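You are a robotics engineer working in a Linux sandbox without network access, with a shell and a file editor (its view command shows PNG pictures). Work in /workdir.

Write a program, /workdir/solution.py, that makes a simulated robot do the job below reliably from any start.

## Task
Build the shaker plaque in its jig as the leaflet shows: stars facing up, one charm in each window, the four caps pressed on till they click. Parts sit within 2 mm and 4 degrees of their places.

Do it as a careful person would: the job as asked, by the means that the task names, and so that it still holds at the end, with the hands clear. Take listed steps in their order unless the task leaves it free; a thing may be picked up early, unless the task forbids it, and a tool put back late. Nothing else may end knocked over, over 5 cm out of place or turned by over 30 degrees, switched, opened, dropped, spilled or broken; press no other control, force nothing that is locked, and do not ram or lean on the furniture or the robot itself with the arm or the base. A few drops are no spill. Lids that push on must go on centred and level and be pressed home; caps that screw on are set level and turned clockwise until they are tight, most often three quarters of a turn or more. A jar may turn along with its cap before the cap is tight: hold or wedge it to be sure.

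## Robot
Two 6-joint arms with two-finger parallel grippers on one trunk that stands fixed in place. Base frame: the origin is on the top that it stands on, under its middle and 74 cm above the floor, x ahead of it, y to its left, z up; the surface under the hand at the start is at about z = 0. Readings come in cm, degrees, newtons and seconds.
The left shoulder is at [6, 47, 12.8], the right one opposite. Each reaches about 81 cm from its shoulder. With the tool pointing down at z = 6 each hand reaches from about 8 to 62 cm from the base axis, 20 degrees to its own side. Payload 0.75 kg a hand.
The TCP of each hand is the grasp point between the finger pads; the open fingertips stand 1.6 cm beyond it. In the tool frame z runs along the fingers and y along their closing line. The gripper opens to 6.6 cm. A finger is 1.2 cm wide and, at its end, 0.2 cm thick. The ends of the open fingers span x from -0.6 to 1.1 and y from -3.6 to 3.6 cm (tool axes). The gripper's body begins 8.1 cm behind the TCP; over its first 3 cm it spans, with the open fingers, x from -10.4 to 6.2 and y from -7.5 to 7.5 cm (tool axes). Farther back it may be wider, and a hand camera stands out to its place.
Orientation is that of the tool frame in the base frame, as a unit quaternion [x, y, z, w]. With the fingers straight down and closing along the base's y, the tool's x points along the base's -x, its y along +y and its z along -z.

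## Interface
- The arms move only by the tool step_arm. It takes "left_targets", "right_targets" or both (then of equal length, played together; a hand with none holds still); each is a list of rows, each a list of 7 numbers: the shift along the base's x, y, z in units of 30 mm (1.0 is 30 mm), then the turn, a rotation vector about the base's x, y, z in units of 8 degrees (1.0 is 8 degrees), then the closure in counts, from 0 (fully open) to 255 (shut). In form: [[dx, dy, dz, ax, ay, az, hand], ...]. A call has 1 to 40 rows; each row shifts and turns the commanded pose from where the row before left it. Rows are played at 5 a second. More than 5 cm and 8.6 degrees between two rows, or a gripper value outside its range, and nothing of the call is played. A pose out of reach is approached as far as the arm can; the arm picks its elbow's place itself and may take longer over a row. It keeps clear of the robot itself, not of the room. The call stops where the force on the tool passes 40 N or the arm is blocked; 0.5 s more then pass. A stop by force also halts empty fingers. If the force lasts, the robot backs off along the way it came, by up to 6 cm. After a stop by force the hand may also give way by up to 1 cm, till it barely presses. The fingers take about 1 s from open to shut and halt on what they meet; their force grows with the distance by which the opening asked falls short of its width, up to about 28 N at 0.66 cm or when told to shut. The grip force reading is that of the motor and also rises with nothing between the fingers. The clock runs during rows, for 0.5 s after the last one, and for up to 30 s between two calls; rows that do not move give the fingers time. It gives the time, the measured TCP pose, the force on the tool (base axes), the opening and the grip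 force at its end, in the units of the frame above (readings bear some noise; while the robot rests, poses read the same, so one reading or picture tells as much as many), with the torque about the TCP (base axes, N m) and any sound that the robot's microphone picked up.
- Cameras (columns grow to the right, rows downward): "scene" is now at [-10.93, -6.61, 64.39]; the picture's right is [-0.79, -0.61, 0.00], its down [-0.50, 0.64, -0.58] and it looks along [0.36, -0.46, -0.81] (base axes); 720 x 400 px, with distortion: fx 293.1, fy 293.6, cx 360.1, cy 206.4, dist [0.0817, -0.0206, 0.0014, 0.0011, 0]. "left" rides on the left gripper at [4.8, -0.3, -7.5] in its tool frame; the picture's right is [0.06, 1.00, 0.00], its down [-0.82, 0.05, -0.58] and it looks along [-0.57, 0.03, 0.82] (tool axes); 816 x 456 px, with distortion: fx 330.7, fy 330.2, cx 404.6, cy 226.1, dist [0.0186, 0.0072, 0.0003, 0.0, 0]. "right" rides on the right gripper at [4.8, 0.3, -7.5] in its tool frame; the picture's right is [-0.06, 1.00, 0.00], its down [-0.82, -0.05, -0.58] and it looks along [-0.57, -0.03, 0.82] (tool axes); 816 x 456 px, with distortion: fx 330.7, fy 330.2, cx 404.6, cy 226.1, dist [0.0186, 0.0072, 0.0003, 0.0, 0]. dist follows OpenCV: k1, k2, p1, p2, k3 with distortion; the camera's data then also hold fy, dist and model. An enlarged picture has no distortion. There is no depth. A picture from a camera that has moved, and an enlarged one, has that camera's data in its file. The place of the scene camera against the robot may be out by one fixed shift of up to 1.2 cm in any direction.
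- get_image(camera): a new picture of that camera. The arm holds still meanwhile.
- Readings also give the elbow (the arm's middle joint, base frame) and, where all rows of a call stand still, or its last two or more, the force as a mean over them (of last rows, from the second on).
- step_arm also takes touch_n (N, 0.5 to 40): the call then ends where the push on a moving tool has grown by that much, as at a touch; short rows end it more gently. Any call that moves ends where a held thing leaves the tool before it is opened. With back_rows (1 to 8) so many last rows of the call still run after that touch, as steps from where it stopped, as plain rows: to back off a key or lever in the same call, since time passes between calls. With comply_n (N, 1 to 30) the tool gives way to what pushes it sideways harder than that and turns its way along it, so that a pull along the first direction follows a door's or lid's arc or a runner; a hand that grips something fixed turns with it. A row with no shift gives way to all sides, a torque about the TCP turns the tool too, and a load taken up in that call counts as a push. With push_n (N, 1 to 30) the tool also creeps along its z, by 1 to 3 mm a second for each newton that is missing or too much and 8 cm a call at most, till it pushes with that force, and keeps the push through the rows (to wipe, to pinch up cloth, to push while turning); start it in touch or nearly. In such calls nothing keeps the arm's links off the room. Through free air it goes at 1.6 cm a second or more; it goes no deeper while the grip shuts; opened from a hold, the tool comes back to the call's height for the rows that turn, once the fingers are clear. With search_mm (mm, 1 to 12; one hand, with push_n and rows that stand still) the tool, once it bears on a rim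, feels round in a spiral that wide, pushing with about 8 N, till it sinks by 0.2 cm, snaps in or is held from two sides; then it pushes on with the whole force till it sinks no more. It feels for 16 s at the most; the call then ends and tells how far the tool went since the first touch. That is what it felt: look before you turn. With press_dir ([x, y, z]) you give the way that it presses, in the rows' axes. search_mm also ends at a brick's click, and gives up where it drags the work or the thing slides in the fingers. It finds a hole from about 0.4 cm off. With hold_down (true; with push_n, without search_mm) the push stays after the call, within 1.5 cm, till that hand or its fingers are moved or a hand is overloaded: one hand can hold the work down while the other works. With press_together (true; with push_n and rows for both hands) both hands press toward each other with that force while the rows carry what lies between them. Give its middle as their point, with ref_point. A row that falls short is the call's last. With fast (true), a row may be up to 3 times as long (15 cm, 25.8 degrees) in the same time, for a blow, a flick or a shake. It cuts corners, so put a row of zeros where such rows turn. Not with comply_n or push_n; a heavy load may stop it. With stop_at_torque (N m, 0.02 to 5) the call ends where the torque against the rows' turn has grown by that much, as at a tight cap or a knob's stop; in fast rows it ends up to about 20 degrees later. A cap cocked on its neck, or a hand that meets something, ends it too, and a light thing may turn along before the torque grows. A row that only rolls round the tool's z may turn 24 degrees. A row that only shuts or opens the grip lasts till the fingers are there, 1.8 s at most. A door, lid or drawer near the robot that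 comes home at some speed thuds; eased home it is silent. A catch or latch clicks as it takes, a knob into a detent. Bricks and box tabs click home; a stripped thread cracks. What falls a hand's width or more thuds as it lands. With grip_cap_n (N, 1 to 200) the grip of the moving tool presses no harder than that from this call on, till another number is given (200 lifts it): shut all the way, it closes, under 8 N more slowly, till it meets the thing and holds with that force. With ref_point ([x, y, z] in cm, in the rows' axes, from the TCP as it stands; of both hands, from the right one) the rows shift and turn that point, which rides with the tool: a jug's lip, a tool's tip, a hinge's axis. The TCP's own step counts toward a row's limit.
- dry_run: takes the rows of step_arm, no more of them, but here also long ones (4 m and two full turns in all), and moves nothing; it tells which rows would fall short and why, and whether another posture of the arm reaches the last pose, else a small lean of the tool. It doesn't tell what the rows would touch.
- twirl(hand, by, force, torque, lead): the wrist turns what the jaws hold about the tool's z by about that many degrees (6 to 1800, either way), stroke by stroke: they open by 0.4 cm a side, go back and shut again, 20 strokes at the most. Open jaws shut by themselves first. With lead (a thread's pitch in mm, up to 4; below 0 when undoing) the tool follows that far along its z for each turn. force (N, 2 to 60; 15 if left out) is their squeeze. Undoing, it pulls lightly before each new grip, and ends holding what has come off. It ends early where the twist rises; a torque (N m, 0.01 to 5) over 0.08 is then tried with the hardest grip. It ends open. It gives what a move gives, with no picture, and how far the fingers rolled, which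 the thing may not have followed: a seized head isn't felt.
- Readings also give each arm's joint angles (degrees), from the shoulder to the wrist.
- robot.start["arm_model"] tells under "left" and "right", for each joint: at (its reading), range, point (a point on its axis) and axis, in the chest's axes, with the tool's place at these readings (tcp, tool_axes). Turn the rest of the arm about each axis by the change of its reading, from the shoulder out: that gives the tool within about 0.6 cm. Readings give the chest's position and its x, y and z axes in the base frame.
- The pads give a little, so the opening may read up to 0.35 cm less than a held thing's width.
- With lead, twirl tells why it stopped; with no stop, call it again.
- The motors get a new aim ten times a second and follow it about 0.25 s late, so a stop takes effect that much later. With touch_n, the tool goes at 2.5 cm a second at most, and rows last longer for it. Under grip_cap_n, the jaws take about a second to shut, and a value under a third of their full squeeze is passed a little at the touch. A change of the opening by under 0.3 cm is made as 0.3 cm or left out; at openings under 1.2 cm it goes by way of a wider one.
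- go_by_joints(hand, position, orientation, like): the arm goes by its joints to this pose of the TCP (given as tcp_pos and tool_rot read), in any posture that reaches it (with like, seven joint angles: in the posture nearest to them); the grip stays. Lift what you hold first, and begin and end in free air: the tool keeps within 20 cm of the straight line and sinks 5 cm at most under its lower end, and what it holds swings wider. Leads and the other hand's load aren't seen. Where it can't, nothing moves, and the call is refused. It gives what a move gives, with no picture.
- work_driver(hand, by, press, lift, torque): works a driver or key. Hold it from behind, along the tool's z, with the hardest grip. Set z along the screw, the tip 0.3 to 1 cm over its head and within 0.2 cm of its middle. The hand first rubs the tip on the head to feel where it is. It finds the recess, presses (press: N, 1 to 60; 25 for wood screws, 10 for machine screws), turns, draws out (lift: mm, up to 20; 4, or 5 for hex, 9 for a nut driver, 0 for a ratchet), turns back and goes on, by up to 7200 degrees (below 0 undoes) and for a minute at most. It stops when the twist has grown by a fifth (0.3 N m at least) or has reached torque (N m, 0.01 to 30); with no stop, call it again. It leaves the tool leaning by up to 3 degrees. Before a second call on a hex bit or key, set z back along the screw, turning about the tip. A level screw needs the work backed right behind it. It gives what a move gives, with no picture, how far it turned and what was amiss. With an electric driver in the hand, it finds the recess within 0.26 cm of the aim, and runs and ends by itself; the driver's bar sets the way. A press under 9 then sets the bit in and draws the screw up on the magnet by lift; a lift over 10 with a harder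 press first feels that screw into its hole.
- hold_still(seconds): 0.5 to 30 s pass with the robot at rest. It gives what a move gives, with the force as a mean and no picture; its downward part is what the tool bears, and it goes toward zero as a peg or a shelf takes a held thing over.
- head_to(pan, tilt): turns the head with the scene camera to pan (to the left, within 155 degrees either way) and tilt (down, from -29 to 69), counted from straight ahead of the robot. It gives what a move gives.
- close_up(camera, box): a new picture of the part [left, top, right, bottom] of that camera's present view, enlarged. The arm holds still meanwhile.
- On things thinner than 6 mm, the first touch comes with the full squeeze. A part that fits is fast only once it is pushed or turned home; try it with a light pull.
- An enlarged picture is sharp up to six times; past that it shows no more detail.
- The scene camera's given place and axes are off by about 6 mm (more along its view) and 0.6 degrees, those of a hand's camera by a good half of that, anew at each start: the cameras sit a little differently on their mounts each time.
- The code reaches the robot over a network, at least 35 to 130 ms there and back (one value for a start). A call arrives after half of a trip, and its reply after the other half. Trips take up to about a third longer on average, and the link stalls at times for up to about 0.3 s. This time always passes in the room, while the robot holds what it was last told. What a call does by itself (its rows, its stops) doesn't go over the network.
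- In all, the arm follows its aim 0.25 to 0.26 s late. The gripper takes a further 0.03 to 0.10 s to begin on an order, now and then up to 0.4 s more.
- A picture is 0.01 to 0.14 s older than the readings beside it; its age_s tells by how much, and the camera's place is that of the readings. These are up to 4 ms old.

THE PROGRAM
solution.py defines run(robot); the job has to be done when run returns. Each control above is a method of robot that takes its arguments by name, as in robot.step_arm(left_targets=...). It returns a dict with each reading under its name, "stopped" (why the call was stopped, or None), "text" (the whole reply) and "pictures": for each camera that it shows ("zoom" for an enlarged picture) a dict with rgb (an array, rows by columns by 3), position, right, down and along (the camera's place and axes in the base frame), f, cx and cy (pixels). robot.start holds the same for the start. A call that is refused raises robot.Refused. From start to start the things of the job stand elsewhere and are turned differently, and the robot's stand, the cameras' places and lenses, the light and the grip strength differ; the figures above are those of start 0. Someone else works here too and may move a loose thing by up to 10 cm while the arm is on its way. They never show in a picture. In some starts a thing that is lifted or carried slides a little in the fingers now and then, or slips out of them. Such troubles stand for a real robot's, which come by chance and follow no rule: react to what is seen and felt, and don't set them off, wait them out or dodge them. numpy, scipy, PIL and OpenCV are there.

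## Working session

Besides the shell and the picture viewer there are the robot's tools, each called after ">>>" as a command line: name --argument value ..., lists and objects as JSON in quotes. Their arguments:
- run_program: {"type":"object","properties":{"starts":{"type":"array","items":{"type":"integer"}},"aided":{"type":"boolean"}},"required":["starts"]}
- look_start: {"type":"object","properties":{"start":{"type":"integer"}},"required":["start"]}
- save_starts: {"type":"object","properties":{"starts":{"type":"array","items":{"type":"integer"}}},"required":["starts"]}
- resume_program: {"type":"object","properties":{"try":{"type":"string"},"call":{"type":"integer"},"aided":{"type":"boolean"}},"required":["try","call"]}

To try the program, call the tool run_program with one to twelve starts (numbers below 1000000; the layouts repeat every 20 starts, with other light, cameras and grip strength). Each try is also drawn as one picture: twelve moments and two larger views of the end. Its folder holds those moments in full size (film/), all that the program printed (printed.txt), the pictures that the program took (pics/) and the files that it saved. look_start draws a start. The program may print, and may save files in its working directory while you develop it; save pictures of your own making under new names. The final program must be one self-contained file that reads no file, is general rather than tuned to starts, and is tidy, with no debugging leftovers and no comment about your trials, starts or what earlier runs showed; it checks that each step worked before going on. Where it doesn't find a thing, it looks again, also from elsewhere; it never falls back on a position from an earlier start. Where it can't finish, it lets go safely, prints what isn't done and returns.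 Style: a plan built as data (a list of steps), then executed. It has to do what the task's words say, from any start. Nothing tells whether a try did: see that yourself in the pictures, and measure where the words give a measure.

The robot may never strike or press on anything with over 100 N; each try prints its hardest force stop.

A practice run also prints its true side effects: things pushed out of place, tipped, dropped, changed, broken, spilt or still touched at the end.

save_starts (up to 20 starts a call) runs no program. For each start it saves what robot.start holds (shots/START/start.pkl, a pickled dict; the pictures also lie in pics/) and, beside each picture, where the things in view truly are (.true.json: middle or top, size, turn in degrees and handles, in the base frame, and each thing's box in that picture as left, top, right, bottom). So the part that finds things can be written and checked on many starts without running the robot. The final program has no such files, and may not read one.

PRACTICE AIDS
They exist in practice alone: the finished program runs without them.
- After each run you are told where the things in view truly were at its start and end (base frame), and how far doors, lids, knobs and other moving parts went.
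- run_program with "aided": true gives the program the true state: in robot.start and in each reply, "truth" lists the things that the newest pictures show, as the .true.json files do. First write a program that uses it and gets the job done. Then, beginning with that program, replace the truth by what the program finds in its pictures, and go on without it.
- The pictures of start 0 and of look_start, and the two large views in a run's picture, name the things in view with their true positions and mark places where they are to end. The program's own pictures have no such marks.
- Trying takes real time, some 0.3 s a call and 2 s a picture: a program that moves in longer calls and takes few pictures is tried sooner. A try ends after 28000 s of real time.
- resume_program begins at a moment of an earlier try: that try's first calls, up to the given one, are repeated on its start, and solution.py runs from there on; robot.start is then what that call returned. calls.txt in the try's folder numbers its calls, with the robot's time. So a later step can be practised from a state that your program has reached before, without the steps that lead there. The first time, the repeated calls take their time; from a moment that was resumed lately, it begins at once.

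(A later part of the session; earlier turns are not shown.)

```bash
cd /workdir && sed -n 305,490p src/4_job.py
```

```text
        def convinces(fit):
            # From above, a toppled cap looks much like an upright one.
            in_doubt = part is CAP and not is_toppled(fit.poses[0]) and plaque.post_under(fit.poses[0]) is None
            return fit.agreement[0] > (0.9 if in_doubt else 0.76)

        chart, score, seen = by_colour(guess[2, 3])
        if score < (0.05 if part.is_layer else 0.15):
            return None
        views = [wide] if part.is_layer else [wide, arm.zoom(wide, apply(seen, part.corners() * 1.8))]
        seats = [shift(z=0.1) @ plaque.cap_seat(i) for i in range(len(POSTS)) if part is CAP]
        plain = by_edges([seen, guess] + [T for T in seats if distance(T, seen) < 1.5], (0.3, 0.3, 0.165, 0.3, 0.3, 4))
        fits = list(filter(convinces, plain))
        if not fits:
            places = [by_colour(z)[2] for z in OTHER_HEIGHTS]
            if part.is_layer and distance(guess, plaque.back) < 4:
                places += [plaque.back @ shift(z=z) for z in OTHER_HEIGHTS]
            starts = [guess] + [place @ tumble for place in places for tumble in tumbles(part)]
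            others = by_edges([T for T in starts if plaque.may_bear(part, T, 0.8)], (0.4, 0.4, 0.5, 9, 9, 6))
            fits = plain + [fit for fit in others if all(fit.agreement[0] > p.agreement[0] + 0.06 for p in plain)]
        fit = max(fits, key=lambda fit: fit.agreement[0], default=None)
        if fit: note("measure", part.name, score, fit.agreement, len(fits), fit.poses[0][:3, 3], yaw_of(fit.poses[0]), tilt_of(fit.poses[0]))
        if fit is None or fit.agreement[0] < 0.6:
            return None
        place = fit.poses[0]
        if part is CAP and not is_toppled(place) and shows_bore(views[-1], face := place @ shift(z=CAP.profile[1][1])):
            place = face @ FLIP
        place = aligned(part, level(place) if tilt_of(place) < 2 else place, guess)
        clutter = chart.seen & ((chart.vividness > 0.15) | (chart.light > 0.3)) & ~chart.shadow(part, place, 0.3)
        return Sighting(place, views, chart, clutter & ~chart.shadow(JIG, plaque.jig, 0.3))

    def scout(self, part, x, y, yaw):
        """The places at which the hand camera sees a part from high over the table, the nearest first."""
        self.arm.travel(self.arm.lifted(pointing_down((x, y, 17), yaw)), TRAVEL_HEIGHT)
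        ahead = shift(x, y) @ shift(*7 * heading(yaw))
        return sorted(self.spot([self.arm.look()], part, 3 if part is CAP else 1), key=lambda T: distance(T, ahead))

    def places_to_look(self, part):
        """Yields where a part may be: where it was last seen, round there, as the head sees it, anywhere."""
        leads = self.leads[part]
        while leads:
            last = leads.pop(0)
            yield last
            yaw = self.arm.kinematics.bearing(last[:3, 3])
            yield from (T for T in self.scout(part, *(last[:3, 3] - 7 * heading(yaw))[:2], yaw) if distance(T, last) < 14)
        self.park()
        yield from self.spot(head_views(self.robot), part, 1 if part.is_layer else 4)
        for lookout in LOOKOUTS:
            yield from self.scout(part, *lookout)

    def go_and_measure(self, part, guess):
        arm = self.arm
        guess = guess if part.is_layer else level(guess)
        grip = self.choose_grip(part, Sighting(level(guess)))
        if grip is None:
            return None
        hand = level(guess) @ grip.hand
        lookout = viewpoint(part, guess, arm.yaw_at(hand)) if part.is_layer else hand @ shift(z=-7.5)
        arm.travel(arm.lifted(lookout), TRAVEL_HEIGHT)
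        return self.measure(part, guess)

    def find(self, part):
        """Goes over a loose part and measures it."""
        for guess in self.places_to_look(part):
            sighting = self.go_and_measure(part, guess)
            if sighting and part.is_layer and np.linalg.norm(gap(sighting.place, guess)[:3]) > 2:
                sighting = self.go_and_measure(part, sighting.place)
            if sighting:
                self.leads[part] = [sighting.place] + [T for T in self.leads[part] if distance(T, sighting.place) > 2]
                return sighting
        raise Setback(f"the {part.name} is nowhere to be seen within reach")

    def look_again(self, part):
        """Measures a part at the place where it was last seen or put."""
        sighting = self.measure(part, self.leads[part][0])
        if sighting is None:
            raise Setback(f"the {part.name} is not where it should be")
        self.leads[part][0] = sighting.place
        return sighting

    def look_at_posts(self, yaw):
        arm, plaque = self.arm, self.plaque
        arm.travel(viewpoint(JIG, plaque.jig, yaw), TRAVEL_HEIGHT)
        wide = arm.look()
        ends = [apply(plaque.jig, raised(rectangle(5, 9, x), 3)) for x in (-8, 8)]
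        views = [wide] + [arm.zoom(wide, end) for end in ends]
        fit = plaque.fit(views, plaque.jig, (0.1, 0.1, 0.1, 0.2, 0.2, 0.3), (0.3, 0.15, 0.08, 0.05))
        note("posts", fit.agreement, fit.values)
        if fit.agreement.min() > 0.4:
            plaque.back = fit.poses[1]

    def look_past_load(self, around):
        """A wide and an enlarged view, without the parts that the load hides."""
        wide = self.arm.look()
        views = [wide, self.arm.zoom(wide, around)]
        for view in views:
            view.cover(apply(view.hand @ self.load.held, self.load.part.corners()), 0.05)
        return views

    def in_hand(self):
        """Measures the part in the fingers. Returns how far it has moved since it was last measured."""
        arm, load = self.arm, self.load
        part = load.part
        wide = arm.look()
        guess = wide.hand @ load.held
        if part.is_layer:
            spread = (0.3, 0.2, 0.15, 1.5, 2, 1.5)
            ends = [apply(guess, raised(rectangle(6, 6.5, x), 0)) for x in (-6, 6)]
            views = [wide] + [arm.zoom(wide, end) for end in ends if wide.shows(wide.pixels(end)).any()
                              and apply(inverse(wide.hand), end)[:, 0].mean() < 4]
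        else:
            spread = (0.15, 0.15, 0.1, 1.5, 1.5, 0.01) if part is CAP else (0.15, 0.15, 0.08, 0.5, 0.5, 6)
            views = [arm.zoom(wide, apply(guess, part.corners() * 1.7))]

        def settled(fit):
            return fit.poses[0] if part.symmetry else aligned(part, fit.poses[0], guess)

        def moves(fit):
            return apply(settled(fit), part.corners()) - apply(guess, part.corners())

        reaches = (0.45, 0.25, 0.15, 0.08, 0.04)
        fits = [fit_pose(views, part.edges, guess, spread, reaches[first:]) for first in (0, 2)]
        if max(fit.agreement[0] for fit in fits) < 0.8:
            slid = [wide.hand @ twist((x, 0, z, 0, pitch, 0)) @ load.held
                    for x in (-0.5, 0, 0.5) for z in (0, 0.3) for pitch in (-24, -12, -5, 0, 5, 12, 24)]
            fits += [fit_pose(views, part.edges, T, 2 * np.array(spread), reaches) for T in slid]
        fit = max(fits, key=lambda fit: fit.agreement[0] - 0.15 * np.abs(moves(fit)).max() / max(part.radius / 2, 1))
        note("in hand", part.name, fit.agreement, gap(settled(fit), guess), arm.opening)
        if fit.agreement[0] < 0.5:
            raise Setback(f"the {part.name} does not sit right in the fingers")
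        load.held = inverse(wide.hand) @ settled(fit)
        return np.linalg.norm(moves(fit)[:, :2], axis=1).max()

    # -- handling parts

    def risk(self, hand, points):
        """A cost for the gripper's points coming near the leaflets or into the jig."""
        return 40 * self.room.intrusion(apply(hand, GRIPPER_BODY)) + 1000 * self.plaque.clash(apply(hand, points))

    def choose_grip(self, part, sighting):
        """The grip that the arm can reach and that keeps best clear of other things, or None."""
        arm, place = self.arm, sighting.place
        liked = 45 if part.is_layer else arm.kinematics.bearing(place[:3, 3])
        grips = toppled_grips(place) if part is CAP and is_toppled(place) else GRIPS[part]
        swept = {width: gripper_points(width, opening) for width, opening in {(g.width, g.opening) for g in grips}}

        def cost(grip):
            hand = place @ grip.hand
            crowding = 0 if part.is_layer else sighting.crowding(hand, grip.width)
            tried = sum(distance(hand, T) < 1.5 and abs(wrap(arm.yaw_at(hand) - arm.yaw_at(T), 180)) < 35
                        for T in self.blocked)
            return (grip.cost + abs(wrap(arm.yaw_at(hand) - liked)) + 4 * tilt_of(hand @ FLIP) + 600 * crowding
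                    + 1000 * tried + self.risk(hand, swept[grip.width] if sighting.chart else GRIPPER_BODY))

        from_above = [grip for grip in grips if tilt_of(place @ grip.hand @ FLIP) < 52]
        grip = next((grip for grip in sorted(from_above, key=cost) if arm.may_go(place @ grip.hand)), None)
        if grip: note("grip", arm.yaw_at(place @ grip.hand), tilt_of(place @ grip.hand @ FLIP), grip.width, "cost", cost(grip), "clash", self.plaque.clash(apply(place @ grip.hand, swept[grip.width])))
        return grip

    def pick(self, part, sighting):
        arm = self.arm
        grip = self.choose_grip(part, sighting)
        if grip is None:
            raise Setback(f"the {part.name} is out of reach")
        place, hand = sighting.place, sighting.place @ grip.hand
        arm.travel(arm.lifted(hand @ shift(z=-3 if part.is_layer else -2.5)), min(arm.goal[2, 3], TRAVEL_HEIGHT + 1))
        if not part.is_layer:
            place = self.look_again(part).place
            moved = part.middle(place) - part.middle(sighting.place)
            if np.abs(moved).max() > 1 or np.abs(gap(place, sighting.place)[3:]).max() > (60 if part is CAP else 25):
                raise Setback(f"the {part.name} has moved")
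            hand = shift(*moved) @ hand if part is CAP else place @ grip.hand
        if grip in ACROSS:
            hand = shift(z=-np.clip(hand[2, 3] - self.plaque.ground(hand[None, :3, 3], 1.5)[0] - 0.1, 0, 0.3)) @ hand
        hand = shift(z=min(self.plaque.clash(apply(hand, gripper_points(grip.width, grip.opening))), 0.2)) @ hand
        arm.set_opening(grip.opening)
        self.blocked.append(hand)
        arm.settle(arm.over(hand, 0.9 if part is SPACER or is_toppled(place) else 0.6), 0.1, 3 * part.is_layer)
        if arm.sink_to(hand[2, 3]) > 0.3:
            raise Setback(f"the fingers do not get down beside the {part.name}")
        note("at grip", gap(arm.hand, hand), arm.force)
        arm.set_opening(0, 6)
        note("shut", arm.opening, arm.squeeze, gap(arm.hand, hand))
        if not -grip.slack < arm.opening + 0.1 - grip.width < 0.35:
            raise Setback(f"the fingers did not take hold of the {part.name}")
        self.blocked.pop()
        held = inverse(arm.hand) @ place
```

```bash
cd /workdir && cat build.sh; for f in dev inject resume; do echo "--- $f"; cat work/$f.py; done; cat work/inject.txt; cat work/n.sh; cat work/sub.py; cat work/r7.py
```

```text
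#!/bin/bash
# usage: build.sh [trailers...]
cd /workdir
python - "$@" <<'PY'
import sys,glob
s='\n\n'.join(open(f).read().rstrip('\n')+'\n' for f in sorted(glob.glob('src/[0-9]_*.py')))
for t in sys.argv[1:]: s+=open('work/'+t+'.py').read()
open('solution.py','w').write(s); compile(s,'s','exec'); print(len(s.splitlines()),'lines')
PY
--- dev


# ================================================================ development trailer
import pickle as _pickle, os as _os, time as _time, traceback as _tb
np.set_printoptions(precision=2, suppress=True, linewidth=200)
_LOG, _NOTES, _STATE = [], open("notes.txt", "w"), {"pic": 0, "t": 0}
def note(*a):
    print(len(_LOG), f"{_STATE['t']:.0f}s", *[f"{x:.2f}" if isinstance(x, float) else x for x in a], file=_NOTES, flush=True)
def truth_near(T, name="cap"):
    tr = _STATE.get("truth") or []
    tr = tr["things"] if isinstance(tr, dict) else tr
    c = [t for t in tr if name in t["name"]]
    if not c: return None
    t = min(c, key=lambda t: np.hypot(*(np.array(t["centre"][:2]) - T[:2, 3])))
    return np.array(t["centre"]), {k: v for k, v in t.items() if "tilt" in k}
def _pack(r):
    r = dict(r)
    if r.get("pictures"):
        r["pictures"] = {k: dict(p, rgb=cv2.imencode(".png", np.asarray(p["rgb"]), [cv2.IMWRITE_PNG_COMPRESSION, 1])[1]) for k, p in r["pictures"].items()}
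    return r
class _Spy:
    def __init__(s, robot):
        s._r, s.start, s.Refused = robot, robot.start, robot.Refused
        s._f = open("log.pkl", "wb"); _pickle.dump(("start", {}, _pack(robot.start)), s._f)
    def __getattr__(s, name):
        def call(**k):
            r = getattr(s._r, name)(**k)
            _LOG.append(name); _pickle.dump((name, k, _pack(r)), s._f); s._f.flush()
            _STATE["t"] = r.get("time_s", _STATE["t"])
            if r.get("truth"): _STATE["truth"] = r["truth"]
            if r.get("stopped"): note("STOPPED", r["stopped"])
            if r.get("heard"): note("SOUND", r["heard"])
            if name == "step_arm" and ("reach" in r["text"][:400] or "short" in r["text"][:400]): note("TEXT", r["text"][:200])
            return r
        return call
_PARTS = {p.name: p for p in (JIG, BOARD, SPACER, PANE, FRONT, STAR, HEART, DISC, CAP)}
class _P(_pickle.Pickler):
    def persistent_id(s, o):
        if isinstance(o, Part): return "part:" + o.name
        if isinstance(o, _Spy): return "robot"
        if isinstance(o, type) and o.__module__ == Job.__module__: return "class:" + o.__name__
def _dump(o):
    if isinstance(o, Part): return ("part", o.name)
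    if isinstance(o, _Spy): return ("robot",)
    if type(o).__module__ == Job.__module__: return ("obj", type(o).__name__, _dump(vars(o)))
    if isinstance(o, dict): return ("dict", [(_dump(k), _dump(v)) for k, v in o.items() if not (isinstance(k, str) and k == "pictures")])
    if isinstance(o, (list, tuple, set)): return ("seq", type(o), [_dump(v) for v in o])
    return ("raw", o)
def _load(d, robot):
    if d[0] == "part": return _PARTS[d[1]]
    if d[0] == "robot": return robot
    if d[0] == "obj":
        o = object.__new__(globals()[d[1]]); vars(o).update(_load(d[2], robot)); return o
    if d[0] == "dict": return {_load(k, robot): _load(v, robot) for k, v in d[1]}
    if d[0] == "seq": return d[1](_load(v, robot) for v in d[2])
    return d[1]
def _wrap(k, step):
    def wrapped(job, *a):
        if not _os.path.exists(f"state{k}.pkl"): _pickle.dump(_dump(job), open(f"state{k}.pkl", "wb"))
        _pickle.dump(_dump(job), open(f"state{k}_{len(_LOG)}.pkl", "wb"))
        note("=====", k, step.__name__, *[getattr(x, "name", x) for x in a], "t", _STATE["t"])
        return step(job, *a)
    wrapped.__name__, wrapped.__doc__ = step.__name__, step.__doc__
    return wrapped
PLAN[:] = [(name, _wrap(k, step), *a) for k, (name, step, *a) in enumerate(PLAN)]
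_run = run
def run(robot):
    try:
        _run(_Spy(robot))
    except Exception:
        note(_tb.format_exc()); raise
--- inject

# drops the load on purpose, to practise the recoveries
_INJ = {"left": None, "seen": {}}
_CFG = eval(open("/workdir/work/inject.txt").read())
_m = re.search(r"start(\d+)", _os.getcwd())
_START = int(_m.group(1)) if _m else -1
note("cwd", _os.getcwd(), _START)
_RNG = np.random.default_rng(_START + 1 + _CFG.get("seed", 0))
_play0, _pick0 = Arm.play, Job.pick
def _pick(self, part, sighting):
    key = (part.name, len(self.plaque.caps))
    n = _INJ["seen"][key] = _INJ["seen"].get(key, 0) + 1
    _INJ["job"], _INJ["left"] = self, None
    kind = "layer" if part.is_layer else "cap" if part is CAP else "charm"
    if _START >= _CFG["from"] or _START < 0:
        if n <= _CFG[kind][0]: _INJ["left"] = int(_RNG.integers(*_CFG[kind][1:]))
    return _pick0(self, part, sighting)
def _play(self, aims, closures=None):
    job = _INJ.get("job")
    if job and job.load and _INJ["left"] is not None:
        if _INJ["left"] < len(aims):
            k = max(_INJ["left"], 1); _INJ["left"] = None
            c = 255 * max(1 - (self.opening + 0.55) / 6.6, 0)
            a = list(aims[:k + 2]); a += [a[-1]] * (k + 4 - len(a))
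            _play0(self, a, [self.closure] * k + [c] * (len(a) - k))
            _play0(self, [self.aim] * 4, [255] * 4)
            note("INJECTED", job.load.part.name, (self.hand @ job.load.held)[:3, 3], self.opening)
            raise Setback("injected slip")
        _INJ["left"] -= len(aims)
    return _play0(self, aims, closures)
Arm.play, Job.pick = _play, _pick
_measure0 = Job.measure
def _measure(self, part, guess):
    s = _measure0(self, part, guess)
    word = {"starry board": "starry", "spacer frame": "spacer", "clear pane": "pane", "teal front frame": "teal", "cap": "press cap"}.get(part.name, part.name)
    if s is None or tilt_of(s.place) > 2 or distance(s.place, guess) > 1: note("   truth", truth_near(s.place if s else guess, word))
    return s
Job.measure = _measure
--- resume

_RUN, _STEP, _END = open("/workdir/work/resume.txt").read().split()
PLAN[:] = PLAN[int(_STEP.split("_")[0]):int(_END)]
def Job(robot, _J=Job):
    globals()["Job"] = _J
    job = _load(_pickle.load(open(f"/workdir/runs/{_RUN}/state{_STEP}.pkl", "rb")), robot)
    vars(job).setdefault("blocked", [])
    return job
{"from":1000,"layer":(0,12,90),"charm":(0,15,85),"cap":(1,12,85)}
#!/bin/bash
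# n.sh RUN FROMCALL TOCALL : notes without the settle tries
awk -v a=$2 -v b=$3 '$1>=a && $1<=b' /workdir/runs/$1/notes.txt | grep -v "^[0-9]* [0-9]*s    try" | sed "s/np.float64//g; s/array//g; s/Grip(width=[0-9.]*, depth=[0-9.()]*, /(/; s/centre=.*cost=[0-9.]*//; s/; the commanded pose.*//; s/  */ /g" | cut -c1-${4:-150}
def sub(path, pairs):
    s=open(path).read()
    for a,b in pairs:
        if isinstance(a,tuple):
            i=s.index(a[0]); j=s.index(a[1],i); s=s[:i]+b+s[j:]
        else:
            assert a in s,a; s=s.replace(a,b)
    open(path,'w').write(s)
from r3 import *
def view_at(L,arm,i):
    j=i
    while L[j][0]!='step_arm': j-=1
    arm.read(L[j][2]); P=unpack(L[i][2])['pictures']
    return arm.view(P['zoom' if 'zoom' in P else 'right'])
if __name__=='__main__':
    ims=[]
    for run,calls in (('016_start104',(227,)),('016_start108',(194,201)),('016_start101',())):
        L=read_log(run); job=getjob(run,7); arm=job.arm
        for i in calls:
            ims.append(overlay(view_at(L,arm,i),[]))
    L=read_log('016_start104'); job=getjob('016_start104',7); ims.append(overlay(view_at(L,job.arm,221),[]))
    save('a.png',sheet(ims,2))
```

```bash
cd /workdir && cp -r src work/src_023 && cat src/1_geometry.py
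```

```text
"""Builds the shaker plaque in its jig with the right arm.

The head camera finds the parts. The hand camera calibrates the arm against the jig, measures each
part before it is gripped and again in the fingers, and checks it once it is placed.
Lengths are in cm, angles in degrees, forces in N. Poses are 4 x 4 matrices.
"""
import re
from dataclasses import dataclass
from itertools import product

import cv2
import numpy as np
from scipy.optimize import least_squares
from scipy.spatial.transform import Rotation


class Setback(Exception):
    """A step did not work out."""


# ---------------------------------------------------------------- poses

def pose(rotation=np.eye(3), position=(0, 0, 0)):
    T = np.eye(4)
    T[:3, :3], T[:3, 3] = rotation, position
    return T


def shift(x=0.0, y=0.0, z=0.0):
    return pose(position=(x, y, z))


def turn(vector):
    return pose(cv2.Rodrigues(np.radians(np.asarray(vector, float)))[0])


def twist(six):
    """The pose made of a shift and a rotation vector."""
    return shift(*six[:3]) @ turn(six[3:6])


def flat(x, y, z, yaw):
    return twist((x, y, z, 0, 0, yaw))


def inverse(T):
    return pose(T[:3, :3].T, -T[:3, :3].T @ T[:3, 3])


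def apply(T, points):
    return np.asarray(points, float) @ T[:3, :3].T + T[:3, 3]


def gap(A, B=np.eye(4)):
    """The shift and the rotation vector that lead from B to A, in the axes that both are given in."""
    rotation = Rotation.from_matrix(A[:3, :3] @ B[:3, :3].T)
    return np.r_[A[:3, 3] - B[:3, 3], rotation.as_rotvec(degrees=True)]


def unit(vectors):
    return vectors / (np.linalg.norm(vectors, axis=-1, keepdims=True) + 1e-12)


def squared_up(matrix):
    u, _, vt = np.linalg.svd(np.asarray(matrix, float))
    return u @ vt


def wrap(angle, period=360.0):
    return (angle + period / 2) % period - period / 2


def yaw_of(T):
    return np.degrees(np.arctan2(T[1, 0], T[0, 0]))


def tilt_of(T):
    return np.degrees(np.arccos(np.clip(T[2, 2], -1, 1)))


def level(T):
    return flat(*T[:3, 3], yaw_of(T))


def distance(A, B):
    """How far two poses are apart, seen from above."""
    return np.linalg.norm(A[:2, 3] - B[:2, 3])


def heading(yaw):
    return np.array([np.cos(np.radians(yaw)), np.sin(np.radians(yaw)), 0.0])


FLIP = turn((0, 180, 0))


def pointing_down(position, yaw, lean=0.0):
    """A hand pose whose camera looks along yaw; lean swings the fingertips that way too."""
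    return flat(*position, yaw) @ turn((0, -lean, 0)) @ FLIP


# ---------------------------------------------------------------- shapes
# An edge sample is a row of a point, the edge's direction, a direction into the thing,
# and the change of log colour that is expected on the way in (zeros where any will do).

ANY = (0, 0, 0)
LIGHTER = (1, 1, 1)
YELLOWER = (0.5, 0.5, -1)
UP = np.array([0.0, 0.0, 1.0])


def chain_edges(corners, step, change, inward=None, closed=True):
    """Samples along a polyline; the thing lies to its left unless inward gives the direction."""
    corners = np.vstack([corners, corners[:1]]) if closed else np.asarray(corners, float)
    sides = np.diff(corners, axis=0)
    run = np.r_[0, np.cumsum(np.linalg.norm(sides, axis=1))]
    count = max(int(run[-1] / step), 4)
    at = (np.arange(count) + 0.5) * run[-1] / count
    side = np.searchsorted(run, at) - 1
    along = unit(sides[side])
    points = corners[side] + along * (at - run[side])[:, None]
    into = np.cross(UP, along) if inward is None else np.broadcast_to(inward, points.shape)
    return np.c_[points, along, into, np.tile(change, (count, 1))]


def raised(outline, z):
    return np.c_[outline, np.full(len(outline), z)]


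def rectangle(length, width, x=0.0):
    return np.array([(-1, -1), (1, -1), (1, 1), (-1, 1)]) * (length / 2, width / 2) + (x, 0)


def circle(radius, centre=(0, 0), count=32):
    angles = np.arange(count) * 2 * np.pi / count
    return radius * np.c_[np.cos(angles), np.sin(angles)] + centre


def star_outline(outer=1.25, inner=0.75):
    return np.array([(inner if i % 2 else outer) * heading(90 + 36 * i)[:2] for i in range(10)])


def heart_outline(width=2.3):
    t = -np.linspace(0, 2 * np.pi, 64, endpoint=False)
    y = 13 * np.cos(t) - 5 * np.cos(2 * t) - 2 * np.cos(3 * t) - np.cos(4 * t)
    return np.c_[16 * np.sin(t) ** 3, y - (y.max() + y.min()) / 2] * width / 32


def turned_edges(profile, centre, eye, step, change):
    """The silhouette of an upright convex body of revolution with these (radius, z) rings."""
    points = np.vstack([raised(circle(radius, centre), z) for radius, z in profile])
    middle = points.mean(0)
    along = unit(middle - eye)
    across = unit(np.cross(along, (0.01, 0.02, 1)))
    rays = points - eye
    seen = np.c_[rays @ across, rays @ np.cross(along, across)] / (rays @ along)[:, None]
    hull = points[cv2.convexHull(seen.astype(np.float32) * 1000, returnPoints=False)[:, 0]]
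    edges = chain_edges(hull, step, change)
    edges[:, 6:9] = unit(middle - edges[:, :3])
    return edges


def unhidden(edges, eye, low, high):
    """The samples that a box between the corners low and high does not hide from the eye."""
    rays = eye - edges[:, :3] + 1e-9
    a, b = (np.array(low) - edges[:, :3]) / rays, (np.array(high) - edges[:, :3]) / rays
    enter, leave = np.minimum(a, b).max(1), np.maximum(a, b).min(1)
    return edges[(leave <= np.maximum(enter, 0)) | (enter >= 1)]


@dataclass(eq=False)
class Part:
    """A flat part. Its origin is the middle of its underside."""
    name: str
    outline: np.ndarray
    height: float
    symmetry: float             # the least turn that leaves it looking the same; 0 if round
    hue: float                  # direction of its (red - green, blue - green) log colour
    change: tuple               # log colour step from the table onto it
    openings: tuple = ()
    profile: tuple = ()         # (radius, z) rings, for a body of revolution
    plain_walls: bool = False   # its walls lack the colour of its top

    @property
    def radius(self):
        return np.linalg.norm(self.outline, axis=1).max()

    @property
    def is_layer(self):
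        return self.radius > 5

    def middle(self, place):
        return apply(place, (0, 0, self.height / 2))

    def corners(self):
        return np.vstack([raised(self.outline, 0), raised(self.outline, self.height)])

    def edges(self, eye):
        if self.profile:
            (radius, z), change = (self.profile[0], ANY) if eye[2] < 0 else (self.profile[1], self.change)
            rim = chain_edges(raised(circle(radius), z), 0.04, ANY)
            facing = rim[:, 6:9] @ unit(eye * (1, 1, 0)) < -0.6
            bore = chain_edges(raised(circle(BORE_RADIUS), 0), 0.04, ANY)
            return np.vstack([turned_edges(self.profile, (0, 0), eye, 0.04, change), rim[facing]]
                             + ([bore] if eye[2] < -0.3 * np.linalg.norm(eye[:2]) else []))
        step = 0.15 if self.is_layer else 0.05
        top = chain_edges(raised(self.outline, self.height), step, self.change)
        inner = [chain_edges(raised(o[::-1], self.height), 0.08, ANY) for o in self.openings]
        if self.plain_walls:
            return np.vstack([top] + inner)
        facing = ((eye - top[:, :3]) * top[:, 6:9]).sum(1) < 0
        foot = top[facing]
        foot[:, 2], foot[:, 6:9] = 0, UP
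        top[facing, 9:] = ANY
        return np.vstack([top if self.height > 0.35 else top[~facing], foot] + inner)


POSTS = np.array([(-6.9, -1.6), (-6.9, 1.6), (6.9, -1.6), (6.9, 1.6)])
POST_RADIUS, POST_TIP_RADIUS, POST_TAPER, POST_TOP = 0.24, 0.14, 0.2, 4.7
JIG_RIM, JIG_TOP, BACK_RIM, BACK_TOP = 1.5, 1.6, 1.9, 2.0
REST_TOP = 1.4
BORE_RADIUS = 0.27
WINDOW = 3.2

PLATE = rectangle(16, 5)
JIG_OUTLINE = rectangle(20, 8)
HOLES = tuple(circle(0.3, post) for post in POSTS)
WINDOWS = tuple(rectangle(WINDOW, WINDOW, x) for x in (-4, 0, 4))

JIG = Part("jig", JIG_OUTLINE, JIG_TOP, 180, -58, YELLOWER)
BOARD = Part("starry board", PLATE, 0.3, 180, 112, (-0.6, -0.4, 1),
             tuple(circle(0.375, post) for post in POSTS), plain_walls=True)
SPACER = Part("spacer frame", PLATE, 1.0, 180, 0, ANY, HOLES + WINDOWS)
PANE = Part("clear pane", PLATE, 0.3, 180, 160, (-1, 0.5, 0.5), HOLES)
FRONT = Part("teal front frame", PLATE, 0.4, 180, 180, (-1, 0.5, 0.5), HOLES + WINDOWS)
STAR = Part("star charm", star_outline(), 0.9, 72, -84, YELLOWER)
HEART = Part("heart charm", heart_outline(), 0.9, 360, -3, (1, -0.5, -0.5))
DISC = Part("disc charm", circle(1.15, count=48), 0.9, 0, 26, (0.7, -1, 0.3))
CAP = Part("cap", circle(0.72), 1.3, 0, -74, (0.65, 0.65, -0.85), profile=((0.72, 0), (0.72, 1.04), (0.42, 1.3)))

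LAYERS = (BOARD, SPACER, PANE, FRONT)


def seat_height(layer):
    """The height of a layer's underside in the finished plaque."""
    return BACK_TOP + sum(below.height for below in LAYERS[:LAYERS.index(layer)])


def far_rim(outline, z, eye, change):
    """The stretches of a bevelled rim that stand out against what lies behind them."""
    edges = chain_edges(raised(outline, z), 0.15, change)
    return edges[((eye - edges[:, :3]) * edges[:, 6:9]).sum(1) > -0.5]


def jig_edges(eye, stack_top):
    screws = [chain_edges(raised(circle(0.4, (x, 0)), JIG_TOP + 0.02), 0.08, (-0.5, -0.5, 1)) for x in (-9, 9)]
    edges = np.vstack([far_rim(JIG_OUTLINE, JIG_RIM, eye, YELLOWER)] + screws)
    return unhidden(edges, eye, (-8.15, -2.65, 0), (8.15, 2.65, stack_top))


def post_edges(eye, stack_top, posts=POSTS):
    edges = [far_rim(PLATE, BACK_RIM, eye, LIGHTER)] if stack_top == BACK_TOP else []
    for post in posts:
        shaft = turned_edges(((POST_RADIUS, stack_top), (POST_RADIUS, POST_TOP - POST_TAPER)), post, eye, 0.06, ANY)
        edges += [shaft[shaft[:, 2] < POST_TOP - POST_TAPER - 0.05],
                  chain_edges(raised(circle(POST_TIP_RADIUS, post), POST_TOP), 0.04, ANY)]
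    return np.vstack(edges)


# The hand's frame has the tool's axes and its origin midway between the ends of the fingers.
FINGER_HULLS = (
    np.array([(0.5, 0, 0), (-0.5, 0, 0), (0.5, 0.2, 0), (-0.5, 0.2, 0),
              (1.45, 2.5, -5), (1.45, 0.55, -5), (-2.5, 0.55, -5), (-2.5, 2.5, -5)]),
    np.array([(x + 0.85, y, z - 6.0) for x, z in circle(1.35, count=12) for y in (0.6, 3.3)]),
    np.array([(-2.46, 0.55, -5), (-3.33, 0.8, -7.2), (-3.33, 6, -7.2), (1, 3.6, -7), (1, 0.8, -7)]),
)


def finger_edges(eye, opening):
    near, far = np.array([0.49, 0, 0]), np.array([-0.49, 0, 0])
    outer = near + (0, 0.195, 0)
    lines = ((near, far, (0, 1, 0)), (far, far + (-1.577, 0.459, -4), (0, 1, 0)),
             (outer, outer + (0.382, 0.916, -2), (-1, -1, 0)))
    edges = np.vstack([chain_edges([a, b], 0.06, (-1, -1, -1), inward, closed=False)[1:-1]
                       for a, b, inward in lines])
    edges[:, 1] += opening / 2
    return np.vstack([edges, edges * np.r_[np.tile((1, -1, 1), 3), 1, 1, 1]])
```

```bash
cd /workdir && cat src/2_vision.py
```

```text
# ---------------------------------------------------------------- pictures

def camera_pose(picture):
    axes = np.stack([picture["right"], picture["down"], picture["along"]], 1)
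    return pose(squared_up(axes), picture["position"])


class View:
    """A picture with its lens and the pose of its camera."""

    def __init__(self, picture, camera):
        self.pose = camera
        self.image = cv2.GaussianBlur(np.asarray(picture["rgb"], np.float32), (0, 0), 0.6)
        self.size = np.array(self.image.shape[1::-1])
        self.focal = np.array([picture["f"], picture.get("fy", picture["f"])])
        self.centre = np.array([picture["cx"], picture["cy"]])
        self.distortion = np.array(picture.get("dist", np.zeros(5)), float)
        self.clear = np.ones(self.image.shape[:2], np.uint8)

    @property
    def eye(self):
        return self.pose[:3, 3]

    def pixels(self, points):
        local = apply(inverse(self.pose), points)
        depth = np.maximum(local[..., 2], 0.3)
        x, y = local[..., 0] / depth, local[..., 1] / depth
        k1, k2, p1, p2, k3 = self.distortion
        r2 = np.minimum(x * x + y * y, 2.5)
        gain = 1 + r2 * (k1 + r2 * (k2 + r2 * k3))
        bent = [x * gain + 2 * p1 * x * y + p2 * (r2 + 2 * x * x),
                y * gain + 2 * p2 * x * y + p1 * (r2 + 2 * y * y)]
        return np.stack(bent, -1) * self.focal + self.centre

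    def shows(self, pixels, margin=3):
        inside = ((pixels >= margin) & (pixels < self.size - 1 - margin)).all(-1)
        index = np.round(pixels[inside]).astype(int)
        inside[inside] = self.clear[index[:, 1], index[:, 0]] > 0
        return inside

    def cover(self, points, margin=0.0):
        """Leaves out the part of the picture that the convex hull of these points takes up."""
        pixels = np.clip(self.pixels(points), -5000, 5000)
        hull = cv2.convexHull(np.round(pixels).astype(np.int32))
        cv2.fillConvexPoly(self.clear, hull, 0)
        width = round(2 * margin * self.focal[0] / np.linalg.norm(points[0] - self.eye))
        cv2.polylines(self.clear, [hull], True, 0, max(width, 1))

    def box(self, points, widest=6.0):
        """The part of the picture to enlarge so as to see these points."""
        pixels = self.pixels(points)
        low, high = np.maximum(pixels.min(0), 0), np.minimum(pixels.max(0), self.size)
        half = self.size * np.clip(((high - low) / self.size).max(), 1 / widest, 1) / 2
        middle = np.clip((low + high) / 2, half, self.size - half)
        return [int(v) for v in np.r_[middle - half, middle + half]]

    def light(self, points):
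        """The log brightness at these points."""
        column, row = np.clip(np.round(self.pixels(points)), 0, self.size - 1).astype(int).T
        return np.log(self.image[row, column, 1] + 8)

    def white(self):
        """The log colour of the grey table."""
        logs = np.log(self.image[::4, ::4][self.clear[::4, ::4] > 0] + 8)
        logs = logs[logs[:, 1] > np.percentile(logs[:, 1], 25)]
        tints = logs - logs[:, 1:2]
        grey = np.zeros(3)
        for limit in (0.25, 0.12, 0.06):
            near = np.linalg.norm(tints - grey, axis=1) < limit
            if near.sum() > 20:
                grey = np.median(tints[near], axis=0)
        return grey + np.median(logs[near, 1] if near.any() else logs[:, 1])


# ---------------------------------------------------------------- fitting shapes to edges

NO_EDGE = 1e3


def find_edges(view, pixels, normals, changes, reach):
    """For each sample, how far along its normal the three strongest fitting edges lie."""
    steps = np.arange(-reach - 4, reach + 4.01, 0.5)
    tangents = normals[:, ::-1] * (1, -1)
    profile = 0
    for side in (-1.5, -0.5, 0.5, 1.5):
        at = ((pixels + side * tangents)[:, None] + steps[:, None] * normals[:, None]).astype(np.float32)
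        profile += cv2.remap(view.image, at[..., 0], at[..., 1], cv2.INTER_LINEAR,
                             borderMode=cv2.BORDER_REPLICATE) / 4
    slope = np.linalg.norm(profile[:, 9:-5] - profile[:, 5:-9], axis=2) / 2
    tint = np.einsum("nsc,nc->ns", np.log(profile + 8), changes)
    expected = np.maximum(tint[:, 11:-5] - tint[:, 5:-11], tint[:, 16:] - tint[:, :-16] - 0.05)
    fitting = (expected > 0.012) | ~changes.any(1)[:, None]
    before, here, after = slope[:, :-2], slope[:, 1:-1], slope[:, 2:]
    peaks = np.where((here > before) & (here >= after) & (here > 1.8) & fitting, here, 0)
    peaks[peaks < 0.25 * peaks.max(1, keepdims=True)] = 0
    offsets = steps[8:-8] + 0.25 * (before - after) / np.minimum(before - 2 * here + after, -1e-6)
    best = np.argsort(-peaks, axis=1)[:, :3]
    return np.where(np.take_along_axis(peaks, best, 1) > 0, np.take_along_axis(offsets, best, 1), NO_EDGE)


@dataclass
class Match:
    """One body's edge samples in one view, and the edges found near them."""
    view: View
    body: int
    points: np.ndarray
    pixels: np.ndarray
    normals: np.ndarray
    offsets: np.ndarray
    reach: float
    scale: float    # pixels per cm


def match_edges(view, body, edges_of, T, reach):
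    edges = edges_of(apply(inverse(T), view.eye))
    pixels = view.pixels(apply(T, edges[:, :3]))
    shown = view.shows(pixels)
    edges, pixels = edges[shown], pixels[shown]
    if len(edges) == 0:
        return None
    along, inward = (view.pixels(apply(T, edges[:, :3] + 0.01 * edges[:, i:i + 3])) - pixels for i in (3, 6))
    normals = unit(along[:, ::-1] * (1, -1))
    normals *= np.where((normals * inward).sum(1) < 0, -1, 1)[:, None]
    scale = view.focal[0] / np.median(apply(inverse(view.pose) @ T, edges[:, :3])[:, 2])
    reach = float(np.clip(reach * scale, 2, 60))
    offsets = find_edges(view, pixels, normals, edges[:, 9:], reach)
    return Match(view, body, edges[:, :3], pixels, normals, offsets, reach, scale)


@dataclass
class Fit:
    values: np.ndarray
    poses: list
    agreement: np.ndarray   # for each body, the share of its samples that lie on an edge
    information: np.ndarray


def fit_edges(views, shapes, place, spread, reaches, start=None):
    """Finds the values, zero on average with this spread, at which place() puts the shapes on edges."""
    prior = np.diag(1 / np.square(spread))
    values = np.zeros(len(spread)) if start is None else np.array(start, float)
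    for reach in reaches:
        matches = [match_edges(view, body, shape, T, reach)
                   for body, (shape, T) in enumerate(zip(shapes, place(values))) for view in views]
        matches = [m for m in matches if m]
        if not matches:
            return Fit(values, place(values), np.zeros(len(shapes)), prior)

        def drift(trial):
            poses = place(trial)
            return np.concatenate([((m.view.pixels(apply(poses[m.body], m.points)) - m.pixels)
                                    * m.normals).sum(1) for m in matches])

        def each(field):
            return np.concatenate([np.full(len(m.points), getattr(m, field)) for m in matches])

        slopes = np.stack([drift(values + step) / 1e-3 for step in np.eye(len(values)) * 1e-3], 1)
        offsets = np.vstack([m.offsets for m in matches])
        change = np.zeros(len(values))
        for share in np.geomspace(0.6, 0.2, 6):
            misses = (slopes @ change)[:, None] - offsets
            miss = np.take_along_axis(misses, np.abs(misses).argmin(1)[:, None], 1)[:, 0]
            width = np.maximum(share * each("reach"), 0.6)
            weight = 1 / (1 + (miss / width) ** 2) ** 2 / (3 * width) ** 2
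            information = (slopes.T * weight) @ slopes + prior
            change -= np.linalg.solve(information, slopes.T @ (weight * miss) + prior @ (values + change))
        values = values + change
    on_edge = np.abs(miss) < np.maximum(1.0, 0.025 * each("scale"))
    counts = [each("body") == body for body in range(len(shapes))]
    agreement = np.array([on_edge[c].sum() / max(c.sum(), 25) for c in counts])
    return Fit(values, place(values), agreement, information)


def fit_pose(views, shape, guess, spread, reaches, starts=(None,)):
    """The best fit of one shape near a guessed pose; spread and starts are in the shape's axes."""
    fits = [fit_edges(views, [shape], lambda v: [guess @ twist(v)], spread, reaches, start) for start in starts]
    return max(fits, key=lambda fit: fit.agreement[0])


def shows_bore(view, face):
    """Whether a cap's face has the sharp, dark hole of its open end."""
    def step(centre):
        inner, outer = (apply(face, raised(circle(BORE_RADIUS + d, centre), 0)) for d in (-0.025, 0.025))
        return np.median(view.light(outer) - view.light(inner))

    return max(map(step, [(0, 0), *circle(0.03, count=8)])) > 0.33


# ---------------------------------------------------------------- finding parts by colour

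def ramp(values, low, high):
    return np.clip((values - low) / (high - low), 0, 1)


class Chart:
    """Views redrawn from above on a level plane, as log colours against the table's."""

    def __init__(self, views, low, high, z, scale):
        self.low, self.z, self.scale, self.eye = np.array(low, float), z, scale, views[0].eye
        xs, ys = (np.arange(a, b, 1 / scale) for a, b in zip(low, high))
        grid = np.stack([*np.meshgrid(xs, ys), np.full((len(ys), len(xs)), z)], -1)
        logs = np.zeros(grid.shape, np.float32)
        self.seen = np.zeros(grid.shape[:2], bool)
        for view in views:
            pixels = view.pixels(grid).astype(np.float32)
            shown = view.shows(pixels, 1)
            colours = np.log(cv2.remap(view.image, pixels[..., 0], pixels[..., 1], cv2.INTER_LINEAR) + 8)
            shared, fresh = shown & self.seen, shown & ~self.seen
            white = np.median((colours - logs)[shared], axis=0) if shared.sum() > 200 else view.white()
            logs[fresh] = (colours - white)[fresh]
            self.seen |= fresh
        self.light = logs[..., 1]
        self.red, self.blue = logs[..., 0] - self.light, logs[..., 2] - self.light
        self.vividness = np.hypot(self.red, self.blue)

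    def disc(self, radius):
        return cv2.getStructuringElement(cv2.MORPH_ELLIPSE, (2 * round(radius * self.scale) + 1,) * 2)

    def clutter(self):
        """A mask of all that is not bare table, which is the largest stretch of smooth grey."""
        light = cv2.GaussianBlur(self.light, (0, 0), 0.15 * self.scale)
        steps = cv2.morphologyEx(light, cv2.MORPH_GRADIENT, self.disc(0.4))
        plain = (steps < 0.07) & (self.vividness < 0.12) & self.seen
        labels = cv2.connectedComponents(plain.astype(np.uint8), connectivity=4)[1]
        return labels != 1 + np.bincount(labels.ravel(), minlength=2)[1:].argmax()

    def cells(self, points):
        return (np.asarray(points)[..., :2] - self.low) * self.scale

    def values(self, grid, points):
        """The values of a grid of cells at these points."""
        column, row = np.clip(np.round(self.cells(points)).astype(int), 0, np.array(grid.shape[::-1]) - 1).T
        return grid[row, column]

    def fill(self, outline):
        """A mask of the cells within an outline."""
        mask = np.zeros(self.seen.shape, np.uint8)
        cv2.fillPoly(mask, [np.round(self.cells(outline) * 16).astype(np.int32)], 1, shift=4)
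        return mask > 0

    def shadow(self, part, place, margin):
        """A mask of the cells in which a part shows, with a margin round it."""
        rays = apply(place, part.corners()) - self.eye
        landed = self.eye + rays * ((self.z - self.eye[2]) / rays[:, 2:])
        mask = self.fill(cv2.convexHull(landed[:, :2].astype(np.float32))[:, 0])
        return cv2.dilate(mask.astype(np.uint8), self.disc(margin)) > 0

    def likeness(self, part):
        """How much each cell has the colour of a part, from 0 to 1."""
        if part is SPACER:
            return ramp(self.light, -0.2, 0.6) * ramp(self.vividness, 0.2, 0.1)
        if part is PANE:
            return ramp(0.4 * self.blue - self.red, -0.03, 0.11) * ramp(self.vividness, 0.35, 0.2)
        off = np.abs(wrap(np.degrees(np.arctan2(self.blue, self.red)) - part.hue))
        faint, vivid = (0.25, 0.45) if part in (STAR, FRONT) else (0.12, 0.26)
        spread = {BOARD: 25, FRONT: 20, HEART: 12, DISC: 13, STAR: 10, CAP: 11, JIG: 14}[part]
        return ramp(off, 1.6 * spread, 0.8 * spread) * ramp(self.vividness, faint, vivid)

    def coverage(self, part, place, ignore):
        """How much of a part's silhouette has its colour."""
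        cells = self.shadow(part, place, 0) & self.seen
        return (self.likeness(part) * ~ignore)[cells].sum() / max(cells.sum(), (part.radius * self.scale) ** 2)

    def stencil(self, part, yaw, slant):
        """Weights that sum to 1 over a part's silhouette and to -1 over a border round it."""
        border = 0.8 if part.is_layer else 0.45
        half = int((part.radius + border + np.linalg.norm(slant)) * self.scale) + 1
        mask = np.zeros((2 * half + 1,) * 2, np.uint8)

        def draw(outline, offset, value):
            corners = (outline @ flat(0, 0, 0, yaw)[:2, :2].T + offset) * self.scale + half
            cv2.fillPoly(mask, [np.round(corners * 16).astype(np.int32)], value, shift=4)

        for share in np.linspace(0.2 if part.profile else 0, 1, 6):
            draw(part.outline * (1 - 0.45 / (part.radius * self.scale)), slant * share, 1)
        for opening in part.openings:
            draw(opening, 0, 0)
        around = cv2.dilate(mask, self.disc(border)) - mask
        return (mask / mask.sum() - around / around.sum()).astype(np.float32)

    def find(self, part, yaws=None, count=1, ignore=None):
        """The best (score, pose) matches of a part whose top lies in the chart's plane."""
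        likeness = self.likeness(part).astype(np.float32)
        seen = self.seen if ignore is None else self.seen & ~ignore
        likeness[~seen] = 0
        if yaws is None:
            yaws = np.arange(0, max(part.symmetry, 1), 3 if part.is_layer else 8)
        middle = self.low + np.array(self.seen.shape[::-1]) / (2 * self.scale)
        slant = (self.eye[:2] - middle) * part.height / (self.eye[2] - self.z + part.height)
        scores = np.array([cv2.filter2D(likeness, -1, self.stencil(part, yaw, slant),
                                        borderType=cv2.BORDER_CONSTANT) for yaw in yaws])
        best, found = scores.max(0), []
        for _ in range(count):
            row, column = np.unravel_index(best.argmax(), best.shape)
            x, y = self.low + np.array([column, row]) / self.scale
            yaw = yaws[scores[:, row, column].argmax()]
            found.append((float(best[row, column]), flat(x, y, self.z - part.height, yaw)))
            cv2.circle(best, (int(column), int(row)), int(1.5 * min(part.radius, 2) * self.scale), -1, -1)
        return found


# ---------------------------------------------------------------- the head camera's survey

TABLE = ((-4, -66), (66, 18))
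TILES = [raised(rectangle(32, 38) + (x, y), 0) for x in (12, 41) for y in (-39, -4)]
HEAD_AIM = {"pan": -27, "tilt": 60}
LEAFLET_SLOPE = 1.7


def head_views(robot):
    robot.head_to(**HEAD_AIM)
    picture = robot.get_image(camera="scene")["pictures"]["scene"]
    wide = View(picture, camera_pose(picture))
    pictures = [robot.close_up(camera="scene", box=wide.box(tile))["pictures"]["zoom"] for tile in TILES]
    return [View(picture, camera_pose(picture)) for picture in pictures]


def usual_height(part):
    """The height of a part's underside where it waits to be built in."""
    return REST_TOP if part in LAYERS else 0.0


def table_chart(views, part):
    return Chart(views, *TABLE, usual_height(part) + part.height, 4 if part.is_layer else 8)


class Room:
    """Where the jig is, where the table is bare, and where big things such as the leaflets stand."""

    def __init__(self, views):
        self.chart = chart = Chart(views, *TABLE, 0, 4)
        found = {part: table_chart(views, part).find(part)[0] for part in (JIG, BOARD, SPACER, FRONT)}
        score, jig = found[JIG]
        if score < 0.4:
            raise Setback("the jig is not in view")
        self.jig = flat(*jig[:3, 3], wrap(yaw_of(jig) + 90, 180) - 90)
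        clutter = chart.clutter()
        self.free = cv2.distanceTransform((~clutter).astype(np.uint8), cv2.DIST_L2, 5) / chart.scale
        for part, (_, place) in found.items():
            clutter &= ~chart.shadow(part, place, 1.5)
        big = cv2.morphologyEx(clutter.astype(np.uint8), cv2.MORPH_OPEN, chart.disc(6))
        inside, outside = (cv2.distanceTransform(mask, cv2.DIST_L2, 5) for mask in (big, 1 - big))
        self.depth = (inside - outside) / chart.scale

    def big_things(self, chart):
        """A mask of their cells in another chart of the whole table."""
        return cv2.resize(self.depth, chart.seen.shape[::-1]) > 0.5

    def intrusion(self, points):
        """How far these points come into the space kept for the big things, which slope like leaflets."""
        return max((self.chart.values(self.depth, points) + 1.5 - points[:, 2] / LEAFLET_SLOPE).max(), 0)

    def spare_place(self):
        """The barest spot of the table beside the jig."""
        spots = np.array([apply(self.jig, (x, y, 0)) for x in np.arange(-20, 3.0) for y in np.arange(-13, 6.0)])
        return spots[self.chart.values(self.free, spots).argmax()]
```

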